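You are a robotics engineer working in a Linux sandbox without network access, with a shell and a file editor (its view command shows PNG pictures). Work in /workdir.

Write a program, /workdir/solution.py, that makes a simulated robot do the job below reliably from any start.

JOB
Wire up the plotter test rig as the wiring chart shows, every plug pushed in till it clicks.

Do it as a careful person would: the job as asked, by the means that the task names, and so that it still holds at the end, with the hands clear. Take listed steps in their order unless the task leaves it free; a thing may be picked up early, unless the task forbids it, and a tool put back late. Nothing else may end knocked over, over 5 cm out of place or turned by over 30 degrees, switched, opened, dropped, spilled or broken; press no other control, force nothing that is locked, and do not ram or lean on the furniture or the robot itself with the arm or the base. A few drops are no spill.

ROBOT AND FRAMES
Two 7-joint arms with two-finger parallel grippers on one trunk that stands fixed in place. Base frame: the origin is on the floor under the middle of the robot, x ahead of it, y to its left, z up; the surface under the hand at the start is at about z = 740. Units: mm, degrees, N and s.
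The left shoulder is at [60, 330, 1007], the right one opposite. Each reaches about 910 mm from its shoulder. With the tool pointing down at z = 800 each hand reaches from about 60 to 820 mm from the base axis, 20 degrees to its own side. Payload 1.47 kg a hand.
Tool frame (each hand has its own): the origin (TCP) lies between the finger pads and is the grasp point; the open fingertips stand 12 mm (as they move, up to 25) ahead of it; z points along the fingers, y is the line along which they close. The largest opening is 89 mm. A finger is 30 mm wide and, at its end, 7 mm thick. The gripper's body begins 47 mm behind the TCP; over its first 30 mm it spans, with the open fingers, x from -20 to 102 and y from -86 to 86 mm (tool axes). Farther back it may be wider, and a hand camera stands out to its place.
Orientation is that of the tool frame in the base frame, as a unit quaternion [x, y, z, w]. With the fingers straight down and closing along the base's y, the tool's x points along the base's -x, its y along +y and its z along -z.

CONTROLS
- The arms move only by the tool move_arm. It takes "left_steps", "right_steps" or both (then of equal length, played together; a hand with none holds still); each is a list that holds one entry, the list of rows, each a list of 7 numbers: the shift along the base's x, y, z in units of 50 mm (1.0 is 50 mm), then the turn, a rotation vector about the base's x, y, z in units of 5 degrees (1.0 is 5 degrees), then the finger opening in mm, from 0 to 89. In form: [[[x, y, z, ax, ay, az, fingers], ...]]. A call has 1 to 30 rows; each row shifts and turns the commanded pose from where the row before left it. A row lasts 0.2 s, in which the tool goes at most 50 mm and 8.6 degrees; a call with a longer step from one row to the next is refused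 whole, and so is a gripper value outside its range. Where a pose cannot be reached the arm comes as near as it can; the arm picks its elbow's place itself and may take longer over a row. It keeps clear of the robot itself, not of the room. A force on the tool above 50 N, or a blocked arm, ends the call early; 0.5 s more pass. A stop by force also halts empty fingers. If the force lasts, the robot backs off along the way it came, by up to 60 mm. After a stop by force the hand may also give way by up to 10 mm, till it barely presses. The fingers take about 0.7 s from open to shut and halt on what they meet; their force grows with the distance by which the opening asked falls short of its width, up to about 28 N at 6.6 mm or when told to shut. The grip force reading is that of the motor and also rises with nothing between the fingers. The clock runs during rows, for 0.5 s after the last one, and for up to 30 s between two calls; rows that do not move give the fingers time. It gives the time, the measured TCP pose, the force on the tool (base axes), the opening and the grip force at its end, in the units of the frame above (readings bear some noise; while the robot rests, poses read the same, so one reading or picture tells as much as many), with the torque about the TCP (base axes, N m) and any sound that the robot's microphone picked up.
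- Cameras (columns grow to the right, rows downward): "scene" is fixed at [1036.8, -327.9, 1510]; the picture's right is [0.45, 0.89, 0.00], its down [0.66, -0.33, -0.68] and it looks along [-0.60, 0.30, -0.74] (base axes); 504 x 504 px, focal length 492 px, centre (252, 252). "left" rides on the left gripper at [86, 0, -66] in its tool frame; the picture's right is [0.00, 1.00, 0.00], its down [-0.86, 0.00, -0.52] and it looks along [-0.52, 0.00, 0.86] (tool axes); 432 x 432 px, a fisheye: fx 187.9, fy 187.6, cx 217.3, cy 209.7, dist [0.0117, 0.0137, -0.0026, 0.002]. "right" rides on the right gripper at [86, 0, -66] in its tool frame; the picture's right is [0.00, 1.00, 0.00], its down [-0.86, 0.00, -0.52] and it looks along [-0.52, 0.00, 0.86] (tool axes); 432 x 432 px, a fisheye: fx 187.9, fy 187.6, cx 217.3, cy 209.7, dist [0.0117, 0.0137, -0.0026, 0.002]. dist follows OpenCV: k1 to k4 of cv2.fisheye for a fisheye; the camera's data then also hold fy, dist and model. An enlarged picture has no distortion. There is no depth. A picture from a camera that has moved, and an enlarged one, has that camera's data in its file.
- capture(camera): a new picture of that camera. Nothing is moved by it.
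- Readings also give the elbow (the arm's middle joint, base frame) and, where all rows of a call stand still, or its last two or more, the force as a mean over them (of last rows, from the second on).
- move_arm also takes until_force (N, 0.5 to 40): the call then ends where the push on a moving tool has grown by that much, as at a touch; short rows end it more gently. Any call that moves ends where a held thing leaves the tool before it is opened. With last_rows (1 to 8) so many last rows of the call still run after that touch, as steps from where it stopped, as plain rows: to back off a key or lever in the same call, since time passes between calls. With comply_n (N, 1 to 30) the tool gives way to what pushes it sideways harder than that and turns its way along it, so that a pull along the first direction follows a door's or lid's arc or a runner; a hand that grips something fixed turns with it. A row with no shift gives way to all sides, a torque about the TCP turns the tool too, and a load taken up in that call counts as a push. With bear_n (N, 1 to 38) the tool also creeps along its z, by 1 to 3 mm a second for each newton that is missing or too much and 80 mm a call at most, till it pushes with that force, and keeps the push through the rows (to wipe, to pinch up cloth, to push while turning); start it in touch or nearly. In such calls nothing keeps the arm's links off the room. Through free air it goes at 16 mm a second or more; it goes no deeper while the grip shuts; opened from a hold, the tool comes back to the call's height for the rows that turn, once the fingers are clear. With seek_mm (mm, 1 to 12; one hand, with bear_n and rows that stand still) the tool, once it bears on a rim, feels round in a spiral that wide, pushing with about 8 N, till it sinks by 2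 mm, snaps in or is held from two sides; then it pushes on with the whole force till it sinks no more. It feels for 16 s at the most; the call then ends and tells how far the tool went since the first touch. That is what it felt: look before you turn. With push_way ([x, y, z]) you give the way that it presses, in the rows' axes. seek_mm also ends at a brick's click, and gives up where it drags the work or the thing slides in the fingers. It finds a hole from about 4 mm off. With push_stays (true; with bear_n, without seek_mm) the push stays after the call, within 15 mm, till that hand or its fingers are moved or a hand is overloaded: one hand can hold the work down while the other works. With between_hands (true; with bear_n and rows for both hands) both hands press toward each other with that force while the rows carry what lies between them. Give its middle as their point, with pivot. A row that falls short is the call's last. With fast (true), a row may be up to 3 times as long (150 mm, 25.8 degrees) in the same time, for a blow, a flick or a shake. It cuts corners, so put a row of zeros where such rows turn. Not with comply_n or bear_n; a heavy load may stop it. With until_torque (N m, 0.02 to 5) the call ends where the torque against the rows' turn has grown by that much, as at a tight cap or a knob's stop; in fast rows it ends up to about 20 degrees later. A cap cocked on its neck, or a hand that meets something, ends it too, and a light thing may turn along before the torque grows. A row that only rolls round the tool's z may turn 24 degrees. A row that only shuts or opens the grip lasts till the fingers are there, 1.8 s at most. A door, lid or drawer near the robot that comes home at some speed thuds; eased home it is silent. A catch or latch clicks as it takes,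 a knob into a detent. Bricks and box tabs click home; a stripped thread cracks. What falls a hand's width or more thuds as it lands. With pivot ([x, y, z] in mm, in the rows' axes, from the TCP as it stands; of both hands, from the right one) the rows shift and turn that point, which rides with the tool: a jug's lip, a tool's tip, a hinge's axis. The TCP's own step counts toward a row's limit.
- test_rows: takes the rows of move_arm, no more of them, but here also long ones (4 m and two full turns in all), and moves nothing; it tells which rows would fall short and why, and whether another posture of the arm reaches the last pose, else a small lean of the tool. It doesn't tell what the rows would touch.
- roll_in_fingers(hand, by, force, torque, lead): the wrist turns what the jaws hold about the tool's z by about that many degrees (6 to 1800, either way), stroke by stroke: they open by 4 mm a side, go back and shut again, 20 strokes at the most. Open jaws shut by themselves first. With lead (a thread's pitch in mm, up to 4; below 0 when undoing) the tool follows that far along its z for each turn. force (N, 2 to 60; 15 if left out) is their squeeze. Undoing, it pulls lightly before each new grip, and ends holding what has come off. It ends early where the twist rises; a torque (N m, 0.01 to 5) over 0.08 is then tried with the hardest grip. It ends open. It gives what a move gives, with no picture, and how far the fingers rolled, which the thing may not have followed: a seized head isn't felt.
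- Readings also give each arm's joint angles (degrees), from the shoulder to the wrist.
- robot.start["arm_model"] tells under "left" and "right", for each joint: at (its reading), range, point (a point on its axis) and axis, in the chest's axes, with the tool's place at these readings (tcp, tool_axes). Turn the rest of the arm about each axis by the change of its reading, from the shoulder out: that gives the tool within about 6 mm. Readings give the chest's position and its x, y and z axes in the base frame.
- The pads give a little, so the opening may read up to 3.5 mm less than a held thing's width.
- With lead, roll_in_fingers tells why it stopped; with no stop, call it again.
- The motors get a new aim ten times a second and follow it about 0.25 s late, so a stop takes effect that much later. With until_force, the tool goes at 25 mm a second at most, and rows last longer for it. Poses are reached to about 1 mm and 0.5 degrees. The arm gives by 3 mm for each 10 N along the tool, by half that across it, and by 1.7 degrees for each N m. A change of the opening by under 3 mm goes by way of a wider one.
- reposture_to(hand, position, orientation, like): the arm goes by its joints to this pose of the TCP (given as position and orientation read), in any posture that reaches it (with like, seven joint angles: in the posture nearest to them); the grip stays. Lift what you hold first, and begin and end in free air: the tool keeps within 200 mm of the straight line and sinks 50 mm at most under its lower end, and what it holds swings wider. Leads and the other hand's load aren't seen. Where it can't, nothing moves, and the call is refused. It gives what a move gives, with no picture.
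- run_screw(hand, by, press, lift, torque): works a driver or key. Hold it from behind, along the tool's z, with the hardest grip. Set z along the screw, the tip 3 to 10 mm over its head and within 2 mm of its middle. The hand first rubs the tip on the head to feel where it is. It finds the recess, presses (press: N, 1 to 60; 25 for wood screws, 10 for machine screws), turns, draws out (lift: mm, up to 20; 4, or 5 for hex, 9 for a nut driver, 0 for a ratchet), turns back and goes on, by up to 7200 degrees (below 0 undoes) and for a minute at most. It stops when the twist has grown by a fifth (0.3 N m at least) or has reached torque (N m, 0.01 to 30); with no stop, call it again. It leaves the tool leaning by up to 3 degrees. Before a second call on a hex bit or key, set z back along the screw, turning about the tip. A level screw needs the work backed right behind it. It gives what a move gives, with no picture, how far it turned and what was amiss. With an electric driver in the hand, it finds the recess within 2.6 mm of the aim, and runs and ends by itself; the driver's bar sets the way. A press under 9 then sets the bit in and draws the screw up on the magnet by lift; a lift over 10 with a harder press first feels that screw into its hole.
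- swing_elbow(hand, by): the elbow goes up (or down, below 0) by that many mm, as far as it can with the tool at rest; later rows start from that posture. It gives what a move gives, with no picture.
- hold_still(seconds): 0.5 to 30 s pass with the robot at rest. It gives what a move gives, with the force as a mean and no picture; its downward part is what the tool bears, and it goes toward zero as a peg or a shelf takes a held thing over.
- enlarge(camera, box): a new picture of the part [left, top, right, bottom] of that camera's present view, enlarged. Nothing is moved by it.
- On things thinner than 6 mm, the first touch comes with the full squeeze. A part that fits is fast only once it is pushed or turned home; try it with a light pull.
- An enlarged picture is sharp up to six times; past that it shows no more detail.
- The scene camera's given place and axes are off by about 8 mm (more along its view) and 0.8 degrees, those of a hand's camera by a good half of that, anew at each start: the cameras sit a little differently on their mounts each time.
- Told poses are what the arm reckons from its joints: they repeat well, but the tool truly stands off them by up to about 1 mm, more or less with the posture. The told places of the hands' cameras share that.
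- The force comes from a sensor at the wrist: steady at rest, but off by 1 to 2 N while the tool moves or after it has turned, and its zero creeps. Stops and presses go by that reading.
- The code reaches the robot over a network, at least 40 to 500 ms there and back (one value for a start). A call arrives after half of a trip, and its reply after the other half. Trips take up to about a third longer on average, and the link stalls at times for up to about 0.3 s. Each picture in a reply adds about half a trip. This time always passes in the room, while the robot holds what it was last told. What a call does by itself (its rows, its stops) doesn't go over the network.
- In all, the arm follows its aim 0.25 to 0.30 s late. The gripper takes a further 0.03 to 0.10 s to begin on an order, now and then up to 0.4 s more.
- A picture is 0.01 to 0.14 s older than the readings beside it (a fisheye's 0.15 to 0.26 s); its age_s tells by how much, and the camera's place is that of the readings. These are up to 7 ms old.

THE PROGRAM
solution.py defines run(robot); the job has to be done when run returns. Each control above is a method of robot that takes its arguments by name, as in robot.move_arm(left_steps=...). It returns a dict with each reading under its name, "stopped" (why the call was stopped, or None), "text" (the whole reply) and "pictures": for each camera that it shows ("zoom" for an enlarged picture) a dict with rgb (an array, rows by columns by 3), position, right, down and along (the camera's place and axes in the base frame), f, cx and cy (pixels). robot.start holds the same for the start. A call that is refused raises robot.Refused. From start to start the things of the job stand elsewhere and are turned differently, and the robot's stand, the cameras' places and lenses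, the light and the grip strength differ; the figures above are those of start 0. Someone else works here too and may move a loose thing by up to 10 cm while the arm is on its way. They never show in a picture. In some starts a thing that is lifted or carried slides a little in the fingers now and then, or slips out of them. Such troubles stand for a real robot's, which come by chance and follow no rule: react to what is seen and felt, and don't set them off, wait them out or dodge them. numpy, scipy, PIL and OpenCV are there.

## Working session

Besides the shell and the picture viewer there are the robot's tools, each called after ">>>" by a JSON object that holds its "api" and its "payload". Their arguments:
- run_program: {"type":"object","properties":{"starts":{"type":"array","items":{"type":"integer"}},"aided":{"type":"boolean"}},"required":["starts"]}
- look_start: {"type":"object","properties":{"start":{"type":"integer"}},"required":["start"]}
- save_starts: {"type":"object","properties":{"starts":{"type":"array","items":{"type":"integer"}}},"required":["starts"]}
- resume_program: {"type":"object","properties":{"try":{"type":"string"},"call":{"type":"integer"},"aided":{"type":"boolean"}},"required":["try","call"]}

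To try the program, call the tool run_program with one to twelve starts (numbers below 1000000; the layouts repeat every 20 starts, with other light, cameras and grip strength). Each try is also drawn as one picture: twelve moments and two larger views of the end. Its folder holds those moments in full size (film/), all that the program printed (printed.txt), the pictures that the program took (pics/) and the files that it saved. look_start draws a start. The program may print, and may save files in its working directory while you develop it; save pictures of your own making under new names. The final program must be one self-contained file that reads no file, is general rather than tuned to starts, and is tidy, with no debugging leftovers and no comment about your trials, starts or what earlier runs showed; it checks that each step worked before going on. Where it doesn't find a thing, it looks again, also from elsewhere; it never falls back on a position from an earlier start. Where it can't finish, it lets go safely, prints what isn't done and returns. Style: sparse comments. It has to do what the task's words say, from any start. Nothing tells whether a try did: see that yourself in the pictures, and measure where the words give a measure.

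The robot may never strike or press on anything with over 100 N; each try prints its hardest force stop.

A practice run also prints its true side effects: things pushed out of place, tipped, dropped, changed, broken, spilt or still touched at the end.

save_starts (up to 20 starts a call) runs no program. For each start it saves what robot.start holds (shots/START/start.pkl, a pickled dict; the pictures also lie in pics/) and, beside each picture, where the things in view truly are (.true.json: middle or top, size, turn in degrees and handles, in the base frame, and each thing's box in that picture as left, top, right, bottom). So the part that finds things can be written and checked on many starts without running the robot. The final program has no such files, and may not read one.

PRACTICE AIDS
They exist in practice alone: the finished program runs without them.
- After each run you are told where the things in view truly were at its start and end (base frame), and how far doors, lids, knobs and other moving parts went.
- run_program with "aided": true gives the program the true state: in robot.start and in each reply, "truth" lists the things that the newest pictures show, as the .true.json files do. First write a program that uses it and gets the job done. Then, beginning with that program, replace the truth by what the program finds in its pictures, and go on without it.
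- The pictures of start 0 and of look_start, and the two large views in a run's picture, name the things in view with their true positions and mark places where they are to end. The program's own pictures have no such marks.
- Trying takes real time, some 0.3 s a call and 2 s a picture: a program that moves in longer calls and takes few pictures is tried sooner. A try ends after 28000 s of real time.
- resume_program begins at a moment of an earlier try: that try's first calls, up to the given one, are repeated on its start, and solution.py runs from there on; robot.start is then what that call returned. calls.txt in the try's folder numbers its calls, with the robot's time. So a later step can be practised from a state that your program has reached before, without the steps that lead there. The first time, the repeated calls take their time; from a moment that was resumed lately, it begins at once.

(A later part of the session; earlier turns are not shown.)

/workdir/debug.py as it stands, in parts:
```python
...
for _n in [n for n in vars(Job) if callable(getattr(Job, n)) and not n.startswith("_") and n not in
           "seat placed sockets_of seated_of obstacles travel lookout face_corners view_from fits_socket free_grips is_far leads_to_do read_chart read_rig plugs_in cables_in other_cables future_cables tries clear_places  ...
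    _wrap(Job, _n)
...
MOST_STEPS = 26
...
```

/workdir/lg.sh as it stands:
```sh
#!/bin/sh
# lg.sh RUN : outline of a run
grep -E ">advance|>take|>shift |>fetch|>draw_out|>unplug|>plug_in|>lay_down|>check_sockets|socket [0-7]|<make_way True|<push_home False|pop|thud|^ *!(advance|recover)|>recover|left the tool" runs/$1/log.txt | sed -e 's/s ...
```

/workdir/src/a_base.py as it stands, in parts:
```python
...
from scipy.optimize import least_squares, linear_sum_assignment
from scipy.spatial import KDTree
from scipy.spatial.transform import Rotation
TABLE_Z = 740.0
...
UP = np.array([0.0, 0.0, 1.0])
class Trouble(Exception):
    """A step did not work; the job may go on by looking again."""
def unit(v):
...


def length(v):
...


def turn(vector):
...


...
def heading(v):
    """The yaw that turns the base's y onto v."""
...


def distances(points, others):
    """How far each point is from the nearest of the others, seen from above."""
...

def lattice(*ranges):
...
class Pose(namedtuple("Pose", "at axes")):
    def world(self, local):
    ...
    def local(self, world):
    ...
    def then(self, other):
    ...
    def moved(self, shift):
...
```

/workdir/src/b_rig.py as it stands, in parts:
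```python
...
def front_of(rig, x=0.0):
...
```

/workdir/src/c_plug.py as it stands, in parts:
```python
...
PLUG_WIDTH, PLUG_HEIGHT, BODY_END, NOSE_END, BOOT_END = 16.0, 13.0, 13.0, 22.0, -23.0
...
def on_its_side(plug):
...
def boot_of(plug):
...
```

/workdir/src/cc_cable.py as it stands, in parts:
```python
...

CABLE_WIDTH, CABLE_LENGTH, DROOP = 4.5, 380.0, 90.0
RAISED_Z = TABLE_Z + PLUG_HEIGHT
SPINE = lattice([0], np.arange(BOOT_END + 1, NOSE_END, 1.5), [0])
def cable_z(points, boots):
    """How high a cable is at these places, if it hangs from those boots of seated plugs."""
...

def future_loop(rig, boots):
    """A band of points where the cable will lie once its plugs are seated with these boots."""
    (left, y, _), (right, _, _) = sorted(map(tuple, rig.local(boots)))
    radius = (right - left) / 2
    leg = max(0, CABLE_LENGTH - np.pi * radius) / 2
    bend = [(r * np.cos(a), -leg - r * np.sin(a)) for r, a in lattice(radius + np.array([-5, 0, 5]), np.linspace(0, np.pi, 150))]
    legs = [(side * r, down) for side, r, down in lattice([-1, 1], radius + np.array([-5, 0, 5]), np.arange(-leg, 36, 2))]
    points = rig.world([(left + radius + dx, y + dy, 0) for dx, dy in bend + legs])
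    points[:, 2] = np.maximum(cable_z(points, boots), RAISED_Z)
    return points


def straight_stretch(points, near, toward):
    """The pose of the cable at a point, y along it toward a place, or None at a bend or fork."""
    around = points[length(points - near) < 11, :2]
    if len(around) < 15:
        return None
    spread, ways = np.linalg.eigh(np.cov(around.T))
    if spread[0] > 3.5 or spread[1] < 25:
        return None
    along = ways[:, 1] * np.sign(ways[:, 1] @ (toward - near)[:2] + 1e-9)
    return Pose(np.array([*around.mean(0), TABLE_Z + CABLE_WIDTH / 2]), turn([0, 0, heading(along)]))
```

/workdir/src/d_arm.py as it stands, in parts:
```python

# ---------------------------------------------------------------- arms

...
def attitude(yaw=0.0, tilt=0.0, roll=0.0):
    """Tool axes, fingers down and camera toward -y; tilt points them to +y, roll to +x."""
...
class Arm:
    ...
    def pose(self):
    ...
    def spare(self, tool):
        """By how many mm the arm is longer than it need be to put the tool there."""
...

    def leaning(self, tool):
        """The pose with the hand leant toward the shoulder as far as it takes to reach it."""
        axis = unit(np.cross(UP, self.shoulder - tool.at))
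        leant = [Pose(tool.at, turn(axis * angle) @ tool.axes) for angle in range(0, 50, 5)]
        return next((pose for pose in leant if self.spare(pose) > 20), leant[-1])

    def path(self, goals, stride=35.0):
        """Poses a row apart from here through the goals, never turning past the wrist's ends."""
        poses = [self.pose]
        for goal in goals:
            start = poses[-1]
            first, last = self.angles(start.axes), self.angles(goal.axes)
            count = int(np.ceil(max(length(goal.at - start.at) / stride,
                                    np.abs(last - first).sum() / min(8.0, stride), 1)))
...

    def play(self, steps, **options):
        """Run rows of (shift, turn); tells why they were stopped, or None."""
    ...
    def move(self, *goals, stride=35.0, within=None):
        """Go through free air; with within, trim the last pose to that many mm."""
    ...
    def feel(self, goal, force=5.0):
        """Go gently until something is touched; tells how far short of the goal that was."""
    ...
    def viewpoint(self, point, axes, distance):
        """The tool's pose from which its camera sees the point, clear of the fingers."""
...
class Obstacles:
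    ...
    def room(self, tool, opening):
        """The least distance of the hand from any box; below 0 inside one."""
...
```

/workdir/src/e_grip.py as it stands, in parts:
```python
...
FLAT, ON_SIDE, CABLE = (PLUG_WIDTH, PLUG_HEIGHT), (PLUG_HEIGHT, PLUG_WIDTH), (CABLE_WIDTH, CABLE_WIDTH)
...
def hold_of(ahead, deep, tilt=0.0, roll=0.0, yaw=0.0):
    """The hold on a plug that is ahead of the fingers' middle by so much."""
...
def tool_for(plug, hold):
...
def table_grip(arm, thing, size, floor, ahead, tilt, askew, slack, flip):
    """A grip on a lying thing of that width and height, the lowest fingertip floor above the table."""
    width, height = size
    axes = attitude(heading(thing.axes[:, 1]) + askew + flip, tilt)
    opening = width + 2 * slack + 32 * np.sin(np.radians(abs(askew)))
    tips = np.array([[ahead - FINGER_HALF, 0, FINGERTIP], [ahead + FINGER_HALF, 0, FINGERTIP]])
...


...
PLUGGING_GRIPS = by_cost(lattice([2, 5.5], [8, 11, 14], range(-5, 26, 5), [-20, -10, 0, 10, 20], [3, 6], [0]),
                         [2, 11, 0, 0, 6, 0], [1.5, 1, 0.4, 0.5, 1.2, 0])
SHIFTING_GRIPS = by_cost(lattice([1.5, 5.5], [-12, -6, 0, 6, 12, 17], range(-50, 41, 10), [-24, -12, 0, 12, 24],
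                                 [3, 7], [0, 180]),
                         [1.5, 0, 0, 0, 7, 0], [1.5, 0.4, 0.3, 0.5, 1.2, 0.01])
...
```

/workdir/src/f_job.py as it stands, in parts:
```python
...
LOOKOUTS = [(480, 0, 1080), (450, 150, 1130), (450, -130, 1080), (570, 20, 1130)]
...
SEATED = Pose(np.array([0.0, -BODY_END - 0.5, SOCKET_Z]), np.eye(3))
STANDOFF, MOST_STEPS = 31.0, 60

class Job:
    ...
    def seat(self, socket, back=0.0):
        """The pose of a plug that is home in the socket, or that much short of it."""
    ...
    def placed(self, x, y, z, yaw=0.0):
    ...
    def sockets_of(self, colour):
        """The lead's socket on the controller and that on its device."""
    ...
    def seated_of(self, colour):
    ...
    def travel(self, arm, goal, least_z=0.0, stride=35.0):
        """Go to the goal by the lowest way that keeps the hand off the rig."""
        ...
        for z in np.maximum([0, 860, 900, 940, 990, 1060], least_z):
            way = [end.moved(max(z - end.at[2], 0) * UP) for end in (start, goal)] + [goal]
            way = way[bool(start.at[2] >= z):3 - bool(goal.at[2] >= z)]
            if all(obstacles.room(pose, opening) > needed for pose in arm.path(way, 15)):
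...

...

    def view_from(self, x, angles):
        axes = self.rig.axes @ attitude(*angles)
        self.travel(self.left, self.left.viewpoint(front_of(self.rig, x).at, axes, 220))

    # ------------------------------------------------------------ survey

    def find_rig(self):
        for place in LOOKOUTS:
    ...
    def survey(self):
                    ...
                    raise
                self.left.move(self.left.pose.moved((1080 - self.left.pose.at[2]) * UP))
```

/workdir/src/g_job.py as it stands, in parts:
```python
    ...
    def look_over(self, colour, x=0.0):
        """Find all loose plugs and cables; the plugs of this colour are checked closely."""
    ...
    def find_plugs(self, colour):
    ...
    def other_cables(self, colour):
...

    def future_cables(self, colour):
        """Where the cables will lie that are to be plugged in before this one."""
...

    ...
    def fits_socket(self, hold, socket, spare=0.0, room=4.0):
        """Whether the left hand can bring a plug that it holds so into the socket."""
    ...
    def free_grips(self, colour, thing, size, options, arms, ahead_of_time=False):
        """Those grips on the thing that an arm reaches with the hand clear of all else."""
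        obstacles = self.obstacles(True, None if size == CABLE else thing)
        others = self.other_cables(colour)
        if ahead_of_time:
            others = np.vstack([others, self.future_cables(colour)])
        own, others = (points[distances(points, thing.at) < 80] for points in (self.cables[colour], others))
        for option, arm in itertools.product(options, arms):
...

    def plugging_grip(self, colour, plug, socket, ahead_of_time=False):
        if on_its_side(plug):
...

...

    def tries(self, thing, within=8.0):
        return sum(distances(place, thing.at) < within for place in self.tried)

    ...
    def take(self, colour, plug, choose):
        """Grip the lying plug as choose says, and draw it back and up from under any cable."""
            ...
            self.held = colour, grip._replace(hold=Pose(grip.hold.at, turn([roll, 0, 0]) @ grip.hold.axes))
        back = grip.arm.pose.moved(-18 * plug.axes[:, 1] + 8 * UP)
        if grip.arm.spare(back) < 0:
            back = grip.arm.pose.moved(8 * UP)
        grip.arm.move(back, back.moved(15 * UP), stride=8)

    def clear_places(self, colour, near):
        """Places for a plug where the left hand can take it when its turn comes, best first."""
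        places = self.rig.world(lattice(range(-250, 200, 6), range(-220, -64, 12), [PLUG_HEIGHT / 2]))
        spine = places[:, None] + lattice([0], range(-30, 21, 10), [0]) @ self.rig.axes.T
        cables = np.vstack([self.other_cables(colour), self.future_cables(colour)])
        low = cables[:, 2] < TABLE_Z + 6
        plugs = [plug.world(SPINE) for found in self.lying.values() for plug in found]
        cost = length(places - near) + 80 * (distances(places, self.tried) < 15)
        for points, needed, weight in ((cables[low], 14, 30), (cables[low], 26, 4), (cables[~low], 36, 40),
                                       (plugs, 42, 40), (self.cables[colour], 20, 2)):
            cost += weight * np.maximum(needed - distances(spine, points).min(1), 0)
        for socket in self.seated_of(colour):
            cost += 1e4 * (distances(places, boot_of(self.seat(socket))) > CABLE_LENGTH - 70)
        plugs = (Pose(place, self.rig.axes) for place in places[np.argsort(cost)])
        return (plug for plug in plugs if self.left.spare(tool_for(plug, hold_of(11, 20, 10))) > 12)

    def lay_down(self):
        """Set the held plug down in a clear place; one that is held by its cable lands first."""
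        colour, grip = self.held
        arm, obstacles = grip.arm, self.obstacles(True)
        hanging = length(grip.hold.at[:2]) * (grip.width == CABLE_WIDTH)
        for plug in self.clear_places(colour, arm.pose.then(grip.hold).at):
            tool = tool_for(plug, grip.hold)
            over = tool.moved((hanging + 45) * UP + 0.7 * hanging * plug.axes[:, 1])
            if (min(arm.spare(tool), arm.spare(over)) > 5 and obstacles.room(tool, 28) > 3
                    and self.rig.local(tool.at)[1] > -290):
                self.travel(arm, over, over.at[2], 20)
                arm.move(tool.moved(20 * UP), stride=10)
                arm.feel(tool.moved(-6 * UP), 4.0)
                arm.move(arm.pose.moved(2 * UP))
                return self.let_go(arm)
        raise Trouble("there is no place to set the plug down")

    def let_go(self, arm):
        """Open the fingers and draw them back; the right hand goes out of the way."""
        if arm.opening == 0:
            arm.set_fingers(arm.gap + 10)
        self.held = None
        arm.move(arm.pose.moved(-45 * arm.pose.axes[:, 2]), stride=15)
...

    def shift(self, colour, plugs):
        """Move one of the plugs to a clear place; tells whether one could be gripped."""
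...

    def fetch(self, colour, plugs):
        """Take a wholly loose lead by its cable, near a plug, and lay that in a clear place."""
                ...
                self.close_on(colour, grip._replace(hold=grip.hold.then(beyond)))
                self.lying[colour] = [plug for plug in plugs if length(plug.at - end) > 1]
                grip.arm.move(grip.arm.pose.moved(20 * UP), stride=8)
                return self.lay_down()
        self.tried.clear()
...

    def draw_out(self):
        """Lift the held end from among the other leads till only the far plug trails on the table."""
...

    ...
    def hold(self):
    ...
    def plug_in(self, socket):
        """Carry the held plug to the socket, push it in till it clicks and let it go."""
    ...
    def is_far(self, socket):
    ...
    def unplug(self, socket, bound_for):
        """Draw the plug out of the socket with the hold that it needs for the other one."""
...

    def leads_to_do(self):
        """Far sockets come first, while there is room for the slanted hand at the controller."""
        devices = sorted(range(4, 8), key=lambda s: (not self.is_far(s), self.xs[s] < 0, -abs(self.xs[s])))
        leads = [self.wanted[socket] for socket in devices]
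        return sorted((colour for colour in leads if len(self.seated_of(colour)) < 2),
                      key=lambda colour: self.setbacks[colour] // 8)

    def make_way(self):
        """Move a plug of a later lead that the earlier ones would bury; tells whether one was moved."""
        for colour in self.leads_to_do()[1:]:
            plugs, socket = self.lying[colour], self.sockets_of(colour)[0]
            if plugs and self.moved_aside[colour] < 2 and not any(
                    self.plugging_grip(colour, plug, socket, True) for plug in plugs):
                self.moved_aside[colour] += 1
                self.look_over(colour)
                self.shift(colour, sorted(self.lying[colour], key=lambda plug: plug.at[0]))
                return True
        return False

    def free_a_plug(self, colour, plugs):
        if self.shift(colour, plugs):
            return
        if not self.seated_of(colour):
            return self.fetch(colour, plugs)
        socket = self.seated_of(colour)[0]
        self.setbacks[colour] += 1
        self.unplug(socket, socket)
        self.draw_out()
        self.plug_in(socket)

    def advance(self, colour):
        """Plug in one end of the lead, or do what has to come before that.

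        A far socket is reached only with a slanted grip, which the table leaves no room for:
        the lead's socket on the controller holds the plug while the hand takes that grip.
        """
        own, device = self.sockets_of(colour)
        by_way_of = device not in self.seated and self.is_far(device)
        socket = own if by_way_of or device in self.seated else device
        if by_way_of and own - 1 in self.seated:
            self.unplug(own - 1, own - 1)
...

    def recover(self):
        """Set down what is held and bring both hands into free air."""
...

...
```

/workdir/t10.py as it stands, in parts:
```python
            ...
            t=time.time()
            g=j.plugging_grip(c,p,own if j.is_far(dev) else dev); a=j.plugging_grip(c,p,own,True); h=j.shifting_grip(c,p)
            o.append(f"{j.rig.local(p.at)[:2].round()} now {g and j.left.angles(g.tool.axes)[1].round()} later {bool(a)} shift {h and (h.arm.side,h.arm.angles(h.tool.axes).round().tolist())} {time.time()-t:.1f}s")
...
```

View /workdir/v/a.png

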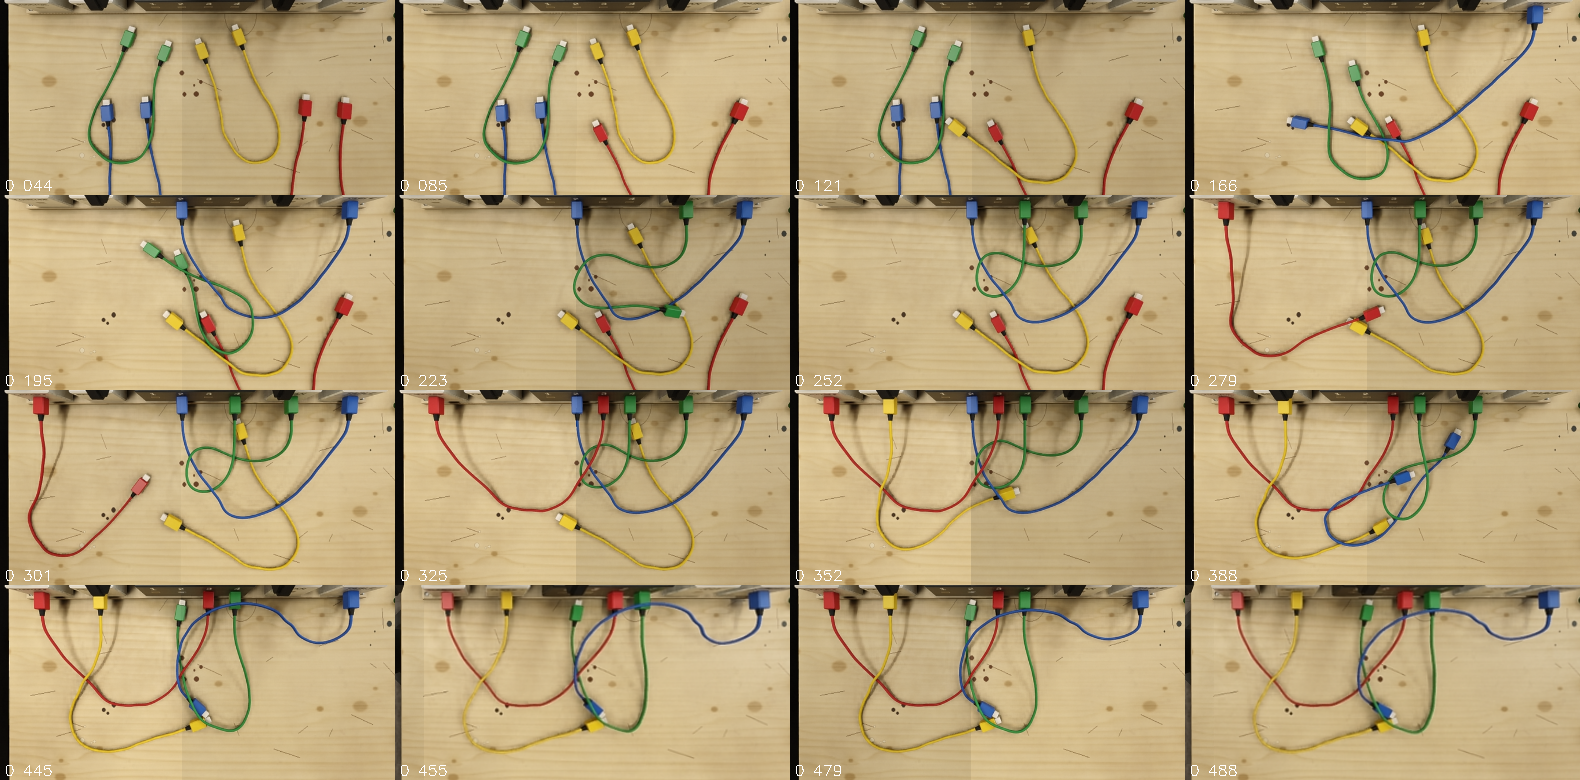

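```bash
cd /workdir && cat > ed.py <<'E'
def sub(path, old, new, count=1):
    p='/workdir/src/'+path; s=open(p).read()
    assert old in s, (path, old[:60])
    open(p,'w').write(s.replace(old,new) if count==0 else s.replace(old,new,count))
def between(path, start, end, new):
    p='/workdir/src/'+path; s=open(p).read()
    a=s.index(start); b=s.index(end,a+1) if end else len(s)
    open(p,'w').write(s[:a]+new+s[b:])
E
python3 - <<'E'
from ed import *
sub('a_base.py','from scipy.spatial import KDTree','from scipy.sparse.csgraph import connected_components\nfrom scipy.spatial import KDTree')
sub('cc_cable.py','4.5, 380.0, 90.0','4.5, 425.0, 90.0')
between('cc_cable.py','def future_loop','def straight_stretch','''def covers(others, own):
    """Whether one of the other cables lies over this one, parting it in the picture."""
    tree = KDTree(own[:, :2])
    pieces = connected_components(tree.sparse_distance_matrix(tree, 2.4))[1]
    return any(len(set(pieces[near])) > 1 for near in tree.query_ball_point(others[:, :2], 5.0))


def future_loop(rig, boots):
    """A band of points where the cable will lie once its plugs are seated with these boots."""
    (left, y, _), (right, _, _) = sorted(map(tuple, rig.local(boots)))
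    half = (right - left) / 2
    leg = max(0, CABLE_LENGTH - np.pi * half) / 2
    angles = np.linspace(0, np.pi, 200)
    down = np.concatenate([np.arange(-36, leg, 2), leg + half * np.sin(angles[:100])])
    out = np.concatenate([np.full(len(down) - 100, half), half * np.cos(angles[:100])])
    pointed = out * (1 - (half / 210) ** 2 * np.clip(down / (leg + half), 0, 1))
    sides = [np.array([left + half + side * (xs + spread), y - down - spread, 0 * down]).T
             for xs in (out, (out + pointed) / 2, pointed) for spread in (-4, 4) for side in (-1, 1)]
    points = rig.world(np.vstack(sides))
    points[:, 2] = np.maximum(cable_z(points, boots), RAISED_Z)
    return points


''')
between('d_arm.py','    def leaning','    def path','''    def leaning(self, tool, spare=20.0):
        """The pose with the hand leant toward the shoulder as far as it takes to reach it."""
        axis = unit(np.cross(UP, self.shoulder - tool.at))
        leant = [Pose(tool.at, turn(axis * angle) @ tool.axes) for angle in range(0, 61, 5)]
        return next((pose for pose in leant if self.spare(pose) > spare), max(leant, key=self.spare))

''')
sub('e_grip.py','''    width, height = size
''','''    width, height = size
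    flip += 180 * (arm.side == "right")
''')
sub('f_job.py','''            way = [end.moved(max(z - end.at[2], 0) * UP) for end in (start, goal)] + [goal]
''','''            way = [arm.leaning(end.moved(max(z - end.at[2], 0) * UP), -5) for end in (start, goal)] + [goal]
''')
between('f_job.py','    def view_from','    # ------','''    def view_from(self, x, angles):
        """Look at the rig's front there, with the hand rolled further if the arm is too short."""
        poses = [self.left.viewpoint(front_of(self.rig, x).at, self.rig.axes @ attitude(*np.add(angles, [0, 0, roll])), 220)
                 for roll in range(0, 46, 5)]
        self.travel(self.left, next((pose for pose in poses if self.left.spare(pose) > 15), poses[-1]))

''')
sub('f_job.py','self.left.move(self.left.pose.moved((1080 - self.left.pose.at[2]) * UP))','self.left.move(Pose(np.array(LOOKOUTS[0], float), attitude()))')
sub('f_job.py','STANDOFF, MOST_STEPS = 31.0, 60','LANDING_X, LANDING_Y, HANGING = -225.0, -230.0, 475.0\nSTANDOFF, MOST_STEPS, MOST_SETBACKS = 31.0, 60, 12')
sub('g_job.py','''    def future_cables(''','''    def fixed_cables(self, colour):
        return np.vstack([np.zeros((0, 3)), *(points for other, points in self.cables.items()
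                                              if other != colour and self.seated_of(other))])

    def is_covered(self, colour):
        others = self.other_cables(colour)
        return covers(others, self.cables[colour]) or any(
            distances(plug.world(SPINE), others).min() < 4 for plug in self.lying[colour])

    def future_cables(''')
sub('g_job.py','''        others = self.other_cables(colour)
        if ahead_of_time:
            others = np.vstack([others, self.future_cables(colour)])
        own, others''','''        others, fixed = self.other_cables(colour), self.fixed_cables(colour)
        if ahead_of_time:
            others, fixed = (np.vstack([points, self.future_cables(colour)]) for points in (others, fixed))
        if size != CABLE and distances(thing.world(SPINE - [0, 8, 0]), fixed).min() < 4:
            return
        own, others''')
between('g_job.py','    def plugging_grip','    def tries','''    def plugging_grip(self, colour, plug, socket):
        if on_its_side(plug):
            return None
        grips = self.free_grips(colour, plug, FLAT, PLUGGING_GRIPS, [self.left])
        return next((grip for grip in grips if self.fits_socket(grip.hold, socket)), None)

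    def shifting_grip(self, colour, plug, ahead_of_time=False):
        size = ON_SIDE if on_its_side(plug) else FLAT
        return next(self.free_grips(colour, plug, size, SHIFTING_GRIPS, [self.left, self.right], ahead_of_time), None)

''')
sub('g_job.py','''        back = grip.arm.pose.moved(-18 * plug.axes[:, 1] + 8 * UP)
        if grip.arm.spare(back) < 0:
''','''        back = grip.arm.pose.moved(-18 * plug.axes[:, 1] + 8 * UP)
        if grip.arm.spare(back) < 0 or distances(plug.world([0, NOSE_END, 0]), self.other_cables(colour)) > 15:
''')
between('g_job.py','    def clear_places','    def let_go','''    def clear_places(self, colour, near):
        """Places where a hand can take the plug when its turn comes, as (cost, pose), best first."""
        places = self.rig.world(lattice(range(-252, 220, 6), range(-250, -64, 12), [PLUG_HEIGHT / 2]))
        spine = places[:, None] + lattice([0], range(-30, 21, 10), [0]) @ self.rig.axes.T
        cables = np.vstack([self.other_cables(colour), self.future_cables(colour)])
        low = cables[:, 2] < TABLE_Z + 6
        plugs = [plug.world(SPINE) for found in self.lying.values() for plug in found if length(plug.at - near) > 11]
        cost = length(places - near) + 80 * (distances(places, self.tried) < 15)
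        for points, needed, weight in ((cables[low], 14, 30), (cables[low], 26, 4), (cables[~low], 36, 40),
                                       (plugs, 42, 40)):
            cost += weight * np.maximum(needed - distances(spine, points).min(1), 0)
        for socket in self.seated_of(colour):
            cost += 1e4 * (distances(places, boot_of(self.seat(socket))) > CABLE_LENGTH - 90)
        poses = [Pose(place, self.rig.axes) for place in places]
        for i in np.flatnonzero(cost < cost.min() + 2000):
            if self.left.spare(tool_for(poses[i], hold_of(11, 20))) < 10:
                later = colour != self.leads_to_do()[0] and self.right.spare(tool_for(poses[i], hold_of(0, 20, -15, 0, 180))) > 10
                cost[i] += 40 if later else 1e4
        return [(cost[i], poses[i]) for i in np.argsort(cost)[:200]]

    def lay_down(self):
        """Set the held plug down in a clear place; one that is held by its cable lands first."""
        colour, grip = self.held
        arm, obstacles = grip.arm, self.obstacles(True)
        hanging = length(grip.hold.at[:2]) * (grip.width == CABLE_WIDTH)
        for _, plug in self.clear_places(colour, arm.pose.then(grip.hold).at):
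            tool = tool_for(plug, grip.hold)
            over = tool.moved((hanging + 45) * UP + 0.7 * hanging * plug.axes[:, 1])
            if (min(arm.spare(tool), arm.spare(over)) > 0 and obstacles.room(tool, 28) > 3
                    and self.rig.local(tool.at)[1] > -290):
                self.travel(arm, over, over.at[2], 20)
                arm.move(tool.moved(20 * UP), stride=10)
                arm.feel(tool.moved(-6 * UP), 4.0)
                arm.move(arm.pose.moved(2 * UP))
                return self.let_go(arm)
        raise Trouble("there is no place to set the plug down")

''')
between('g_job.py','    def shift(','    def fetch','''    def shift(self, colour, plugs, whole=False):
        """Move one of the plugs to a clear place; tells whether one could be gripped."""
        for plug in plugs:
            if self.tries(plug) < 2 and self.shifting_grip(colour, plug):
                self.take(colour, plug, lambda seen: self.shifting_grip(colour, seen))
                if whole:
                    self.lift_clear(-60)
                self.lay_down()
                return True
        return False

''')
sub('g_job.py','''                self.lying[colour] = [plug for plug in plugs if length(plug.at - end) > 1]
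                grip.arm.move(grip.arm.pose.moved(20 * UP), stride=8)
''','''                self.lift_clear(-60)
''')
between('g_job.py','    def draw_out','    # -----','''    def lift_clear(self, end_x):
        """Lift the whole lead from among the others, and lay it out toward end_x on top of them."""
        colour, grip = self.held
        arm, plug = grip.arm, grip.arm.pose.then(grip.hold)
        (x, y, z), yaw = self.rig.local(plug.at), heading(plug.axes[:, 1])

        def tool(*place):
            return arm.leaning(tool_for(self.placed(*place), grip.hold))

        top, y = HANGING + 60, min(y, -60)
        columns = [(x + share * (LANDING_X - x), min(y + share * (LANDING_Y - y), -120)) for share in np.linspace(0, 1, 11)]
        column = next((xy for xy in columns if arm.spare(tool(*xy, top, yaw)) > 20), columns[-1])
        arm.move(tool(x, y, z + 60, yaw), tool(*column, 300, yaw), tool(*column, top, yaw), stride=18)
        self.lying[colour] = []
        run_x, run_y = max(end_x - 50, -40), LANDING_Y + 30 * (self.setbacks[colour] % 3)
        along = next((yaw for yaw in (-90, -60, -30) if arm.spare(tool(run_x, run_y, 250, yaw)) > 20), 0)
        arm.move(tool(LANDING_X, run_y, top, along), stride=18)
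        arm.play(np.zeros((10, 6)))
        arm.move(tool(LANDING_X, run_y, HANGING + 10, along), tool(run_x, run_y, HANGING + LANDING_X - run_x, along),
                 tool(end_x, -140, 130, 0), stride=18)

''')
between('g_job.py','    def leads_to_do','    def recover','''    def leads_to_do(self):
        """Far sockets come first, while there is room for the slanted hand at the controller."""
        devices = sorted(range(4, 8), key=lambda s: (not self.is_far(s), self.xs[s] < 0, -abs(self.xs[s])))
        return [colour for colour in (self.wanted[socket] for socket in devices)
                if len(self.seated_of(colour)) < 2 and self.setbacks[colour] < MOST_SETBACKS]

    def make_way(self):
        """Move a plug of a later lead that the earlier ones would bury; tells whether one was."""
        for colour in self.leads_to_do()[1:]:
            plugs = self.lying[colour]
            if plugs and self.moved_aside[colour] < 2 and not any(
                    self.shifting_grip(colour, plug, True) for plug in plugs):
                self.moved_aside[colour] += 1
                self.look_over(colour)
                self.shift(colour, sorted(self.lying[colour], key=lambda plug: self.clear_places(colour, plug.at)[0][0]))
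                return True
        return False

    def free_a_plug(self, colour, plugs):
        """Bring a plug of the lead to where the left hand can take it squarely."""
        covered = self.is_covered(colour)
        if not self.seated_of(colour):
            far = len(plugs) < 2 or any(self.left.spare(tool_for(plug, hold_of(11, 20))) < 0 for plug in plugs)
            if not self.shift(colour, plugs, covered or far):
                self.fetch(colour, plugs)
        elif covered or not self.shift(colour, plugs):
            socket = self.seated_of(colour)[0]
            self.setbacks[colour] += 1
            self.unplug(socket, socket)
            self.lift_clear(self.xs[socket])
            self.plug_in(socket)

    def advance(self, colour):
        """Plug in one end of the lead, or do what has to come before that.

        A far socket is reached only with a slanted grip, which the table leaves no room for:
        the lead's socket on the controller holds the plug while the hand takes that grip.
        """
        own, device = self.sockets_of(colour)
        by_way_of = device not in self.seated and self.is_far(device)
        socket = own if by_way_of else max({own, device} - self.seated, key=lambda s: self.xs[s])
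        if by_way_of and own - 1 in self.seated:
            self.unplug(own - 1, own - 1)
            return self.lay_down()
        plugs = sorted(self.find_plugs(colour), key=lambda plug: -plug.at[0])
        fresh = not self.seated_of(colour)
        if fresh and self.make_way():
            return
        ready = [plug for plug in plugs if not self.tries(plug) and self.plugging_grip(colour, plug, socket)]
        if not ready:
            return self.free_a_plug(colour, plugs)
        if socket not in self.seated:
            tangled = fresh and (self.is_covered(colour) or len(ready) < 2)
            self.take(colour, ready[0], lambda seen: self.plugging_grip(colour, seen, socket))
            if tangled:
                self.lift_clear(self.xs[socket])
            self.plug_in(socket)
        if by_way_of:
            self.unplug(own, device)
            self.plug_in(device)

''')
E
sed -i 's/other_cables future_cables/other_cables fixed_cables future_cables/' debug.py; sed -i 's/>draw_out/>lift_clear/' lg.sh; ./build.sh && sed -i 's/a=j.plugging_grip(c,p,own,True)/a=j.shifting_grip(c,p,True)/; s/        pl=next.*/        pl=[(round(k),j.rig.local(q.at)[:2].round().tolist()) for p in j.lying[c] for k,q in j.clear_places(c,p.at)[:1]]/; s/.place.,j.rig.local(pl.at)\[:2\].round())/"place",pl,j.is_covered(c))/' t10.py && python3 t10.py
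```

```text
1501 solution.py
0 ['blue', 'green', 'red', 'yellow'] [544, 779, 893, 397] 1.2 0.3
   blue [-148. -170.] now 0.0 later True shift ('right', [186.0, -10.0, -0.0]) 0.0s | [ -82. -165.] now 0.0 later True shift ('left', [5.0, 0.0, -0.0]) 0.0s place [(18, [-132.0, -178.0]), (20, [-102.0, -166.0])] True
   green [-113.  -46.] now 5.0 later True shift ('left', [-20.0, 0.0, -0.0]) 0.0s | [-52. -70.] now 5.0 later True shift ('left', [-21.0, 0.0, -0.0]) 0.0s place [(24, [-114.0, -70.0]), (8, [-60.0, -70.0])] False
   red [ 252. -166.] now None later True shift ('right', [164.0, -30.0, -0.0]) 0.2s | [ 186. -162.] now None later False shift ('right', [174.0, -10.0, -0.0]) 0.1s place [(134, [210.0, -250.0]), (94, [198.0, -214.0])] False
   yellow [ 12. -66.] now 5.0 later False shift ('left', [21.0, 0.0, -0.0]) 0.0s | [ 74. -43.] now 5.0 later False shift ('left', [20.0, 0.0, -0.0]) 1.0s place [(136, [0.0, -202.0]), (39, [102.0, -70.0])] False
1 ['blue', 'green', 'red', 'yellow'] [831, 714, 816, 760] 1.0 0.2
   blue [-283.  -93.] now 0.0 later True shift ('left', [0.0, 0.0, -0.0]) 0.0s | [-217.  -94.] now 0.0 later True shift ('left', [-1.0, 0.0, -0.0]) 0.0s place [(92, [-252.0, -166.0]), (1, [-216.0, -94.0])] False
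   green [-152.  -74.] now 5.0 later True shift ('left', [-25.0, 0.0, -0.0]) 0.0s | [ -92. -102.] now 5.0 later True shift ('left', [-25.0, 0.0, -0.0]) 0.0s place [(5, [-150.0, -70.0]), (5, [-90.0, -106.0])] True
   red [188. -38.] now None later False shift ('left', [-4.0, -10.0, -0.0]) 1.9s | [126. -63.] now 5.0 later False shift ('left', [21.0, 0.0, -0.0]) 0.0s place [(216, [198.0, -214.0]), (188, [0.0, -202.0])] False
   yellow [ 71. -68.] now 5.0 later False shift ('left', [-15.0, 0.0, -0.0]) 0.0s | [  6. -53.] now 5.0 later False shift ('left', [-14.0, 0.0, -0.0]) 0.0s place [(151, [0.0, -202.0]), (149, [0.0, -202.0])] False
5 ['blue', 'green', 'red', 'yellow'] [839, 736, 1013, 540] 1.0 0.2
   blue [-223.  -62.] now 0.0 later True shift ('left', [-24.0, 0.0, -0.0]) 0.0s | [-285.  -35.] now 0.0 later True shift ('left', [-24.0, 0.0, -0.0]) 0.0s place [(8, [-222.0, -70.0]), (111, [-252.0, -142.0])] False
   green [ -52. -123.] now 0.0 later True shift ('left', [-21.0, 0.0, -0.0]) 0.0s | [-111.  -97.] now 0.0 later True shift ('left', [-19.0, 0.0, -0.0]) 0.0s place [(6, [-54.0, -118.0]), (4, [-114.0, -94.0])] False
   red [282. -81.] now None later False shift None 1.4s | [216. -74.] now None later False shift ('right', [149.0, -40.0, -0.0]) 0.5s place [(301, [12.0, -214.0]), (248, [12.0, -214.0])] False
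   yellow [135. -78.] now None later False shift ('left', [-4.0, -10.0, -0.0]) 0.8s | [ 69. -73.] now 5.0 later False shift ('left', [-3.0, 0.0, -0.0]) 0.0s place [(183, [0.0, -202.0]), (146, [0.0, -202.0])] False
9 ['blue', 'green', 'red', 'yellow'] [762, 745, 845, 432] 0.7 0.2
   blue [-217. -177.] now 0.0 later True shift ('left', [0.0, 0.0, -0.0]) 0.0s | [-151. -179.] now 0.0 later True shift ('left', [1.0, 0.0, -0.0]) 0.0s place [(2, [-216.0, -178.0]), (1, [-150.0, -178.0])] False
   green [   7. -125.] now 0.0 later False shift ('left', [-18.0, 0.0, -0.0]) 0.0s | [ -55. -105.] now 0.0 later True shift ('left', [-17.0, 0.0, -0.0]) 0.0s place [(62, [-24.0, -178.0]), (5, [-60.0, -106.0])] False
   red [ 205. -122.] now None later False shift ('right', [154.0, -50.0, -0.0]) 0.2s | [ 264. -154.] now None later False shift None 1.1s place [(208, [18.0, -214.0]), (253, [30.0, -250.0])] True
   yellow [113. -82.] now 5.0 later True shift ('left', [35.0, 0.0, -0.0]) 0.0s | [  59. -120.] now 5.0 later False shift ('left', [35.0, 0.0, -0.0]) 0.0s place [(16, [102.0, -70.0]), (103, [18.0, -214.0])] True
17 ['blue', 'green', 'red', 'yellow'] [836, 538, 737, 763] 0.6 0.2
   blue [-215.  -93.] now 0.0 later True shift ('left', [4.0, 0.0, -0.0]) 0.0s | [-155. -118.] now 0.0 later True shift ('left', [13.0, 0.0, -0.0]) 0.0s place [(2, [-216.0, -94.0]), (1, [-156.0, -118.0])] False
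   green [-75. -39.] now 0.0 later True shift ('left', [-15.0, 0.0, -0.0]) 0.0s | [-10. -53.] now 0.0 later False shift ('left', [-16.0, 0.0, -0.0]) 0.0s place [(41, [-102.0, -70.0]), (78, [66.0, -70.0])] True
   red [229. -65.] now None later False shift ('right', [164.0, -30.0, -0.0]) 0.5s | [163. -75.] now None later False shift ('left', [7.0, -10.0, -0.0]) 0.8s place [(127, [102.0, -70.0]), (62, [102.0, -70.0])] False
   yellow [ -69. -147.] now 5.0 later False shift ('left', [-8.0, 0.0, -0.0]) 0.0s | [  -4. -155.] now 5.0 later False shift ('left', [-8.0, 0.0, -0.0]) 0.7s place [(120, [-18.0, -250.0]), (47, [-0.0, -202.0])] False
18 ['blue', 'green', 'red', 'yellow'] [657, 486, 751, 673] 0.6 0.2
   blue [-218. -149.] now 0.0 later True shift ('left', [33.0, 0.0, -0.0]) 0.0s | [-160. -116.] now 0.0 later True shift ('left', [31.0, 0.0, -0.0]) 0.0s place [(6, [-216.0, -154.0]), (3, [-162.0, -118.0])] False
   green [  -1. -118.] now 0.0 later False shift ('left', [0.0, 0.0, -0.0]) 0.0s | [ -67. -123.] now 0.0 later True shift ('left', [1.0, 0.0, -0.0]) 0.0s place [(64, [-24.0, -178.0]), (5, [-66.0, -118.0])] True
   red [ 238. -170.] now None later True shift ('right', [146.0, -40.0, -0.0]) 0.2s | [ 182. -131.] now None later False shift ('right', [143.0, -20.0, -0.0]) 0.1s place [(270, [-30.0, -202.0]), (223, [-30.0, -202.0])] True
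   yellow [111. -48.] now 5.0 later False shift ('left', [25.0, 0.0, -0.0]) 0.9s | [ 52. -77.] now 5.0 later False shift ('left', [25.0, 0.0, -0.0]) 0.0s place [(72, [102.0, -70.0]), (166, [-114.0, -70.0])] False
```

```bash
cd /workdir && ls && wc -l src/*.py debug.py solution.py && cat build.sh && cat debug.py
```

```text
build.sh
col.py
debug.py
dev.py
e1.py
e2.py
e3.py
e4.py
e5.py
e6.py
e7.py
ed.py
geo.py
lg.sh
mont.py
old
ov.py
pics
reach.py
rigs.pkl
runs
shots
solution.py
src
start0
t1.py
t10.py
t2.py
t3.py
t4.py
t5.py
t6.py
t7.py
t8.py
t9.py
v
xlib.py
   162 src/a_base.py
   171 src/b_rig.py
   162 src/c_plug.py
    81 src/cc_cable.py
   152 src/d_arm.py
    62 src/e_grip.py
   155 src/f_job.py
   475 src/g_job.py
    81 debug.py
  1501 solution.py
  3002 total
#!/bin/sh
cd /workdir
if [ "$1" = final ]; then cat src/*.py > solution.py; else cat src/*.py debug.py $2 > solution.py; fi
python3 -c "import solution" && wc -l solution.py


# ---- development only
import time as _time, traceback as _tb, builtins as _b, pickle as _pk
np.set_printoptions(precision=1, suppress=True, linewidth=200)
_LOG = []
_N = [0]
def _log(*a):
    _LOG.append(" ".join(str(x) for x in a))
def _fmt(x):
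    if isinstance(x, Pose):
        return f"P({x.at} {turn_vector(x.axes)})"
    if isinstance(x, Grip):
        return f"G({x.arm.side} {x.tool.at} {x.arm.angles(x.tool.axes)} o{x.opening:.0f} h{x.hold.at} sp{x.arm.spare(x.tool):.0f})"
    if callable(x): return "fn"
    if isinstance(x, Arm): return x.side
    if isinstance(x, View): return "V"
    if isinstance(x, (list, tuple)): return "[" + ", ".join(_fmt(i) for i in x) + "]"
    if isinstance(x, np.ndarray) and x.size > 12: return "A"
    if isinstance(x, float): return f"{x:.2f}"
    return str(x)
_D = [0]
def _wrap(cls, name):
    f = getattr(cls, name, None)
    if f is None: return
    def g(self, *a, **k):
        _log("  " * _D[0] + f">{name}", _fmt(a))
        _D[0] += 1
        try:
            r = f(self, *a, **k)
        except Exception as e:
            _log("  " * _D[0] + f"!{name}", e)
            raise
        finally:
            _D[0] -= 1
        if r is not None: _log("  " * _D[0] + f"<{name}", _fmt(r))
        return r
    setattr(cls, name, g)
for _n in [n for n in vars(Job) if callable(getattr(Job, n)) and not n.startswith("_") and n not in
           "seat placed sockets_of seated_of obstacles travel lookout face_corners view_from fits_socket free_grips is_far leads_to_do read_chart read_rig plugs_in cables_in other_cables fixed_cables future_cables tries clear_places hold_for".split()]:
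    _wrap(Job, _n)
_fit = fit_plug
def fit_plug(*a, **k):
    r = _fit(*a, **k)
    if _LOG and _LOG[-1].lstrip().startswith("fits"): _LOG[-1] += f" {r[1]:.2f}"
    else: _log("  " * _D[0] + f"fits {r[1]:.2f}")
    return r
class _Robot:
    def __init__(s, r): s._r = r; s.start = r.start; s.Refused = r.Refused
    def __getattr__(s, n):
        def g(**k):
            _N[0] += 1
            r = getattr(s._r, n)(**k)
            if n == "move_arm":
                h = "left" if "left_steps" in k else "right"
                rows = k[h + "_steps"][0]
                if len(rows) > 1 or any(rows[0][:6]) or r["stopped"] or r.get("heard") or abs(r[h + "_finger_gap"] - rows[0][6]) > 2:
                    _log("  " * _D[0] + f"#{_N[0]} t{r['clock']:.0f} {h[0]} n{len(rows)}", r[h + "_position"], "F", r[h + "_contact_force"], "g", r[h + "_finger_gap"],
                         [x for x in k if not x.endswith("steps")] or "", (r["stopped"] or "")[:150], r.get("heard") or "", r.get(f"the {h} tool went since the first touch") or "",
                         "el", [round(v) for v in r[h + "_elbow"]])
            else:
                _log("  " * _D[0] + f"#{_N[0]} {n}")
            return r
        return g
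_init = Job.__init__
_J = []
def _i(self, robot):
    _init(self, robot); _J.append(self)
Job.__init__ = _i
MOST_STEPS = 26
_run = run
def run(robot):
    try:
        _run(_Robot(robot))
    except Exception:
        print(_tb.format_exc()[-900:])
    j = _J[0]
    print("seated", sorted(j.seated), "t", round(j.left.reading["clock"]))
    _log("rig", _fmt(j.rig), j.xs, j.left.fix.round(2).tolist(), j.wanted)
    open("log.txt", "w").write("\n".join(_LOG) + "\n")
    _pk.dump(dict(rig=j.rig and tuple(j.rig), xs=j.xs, fix=j.left.fix, wanted=j.wanted), open("state.pkl", "wb"))
```

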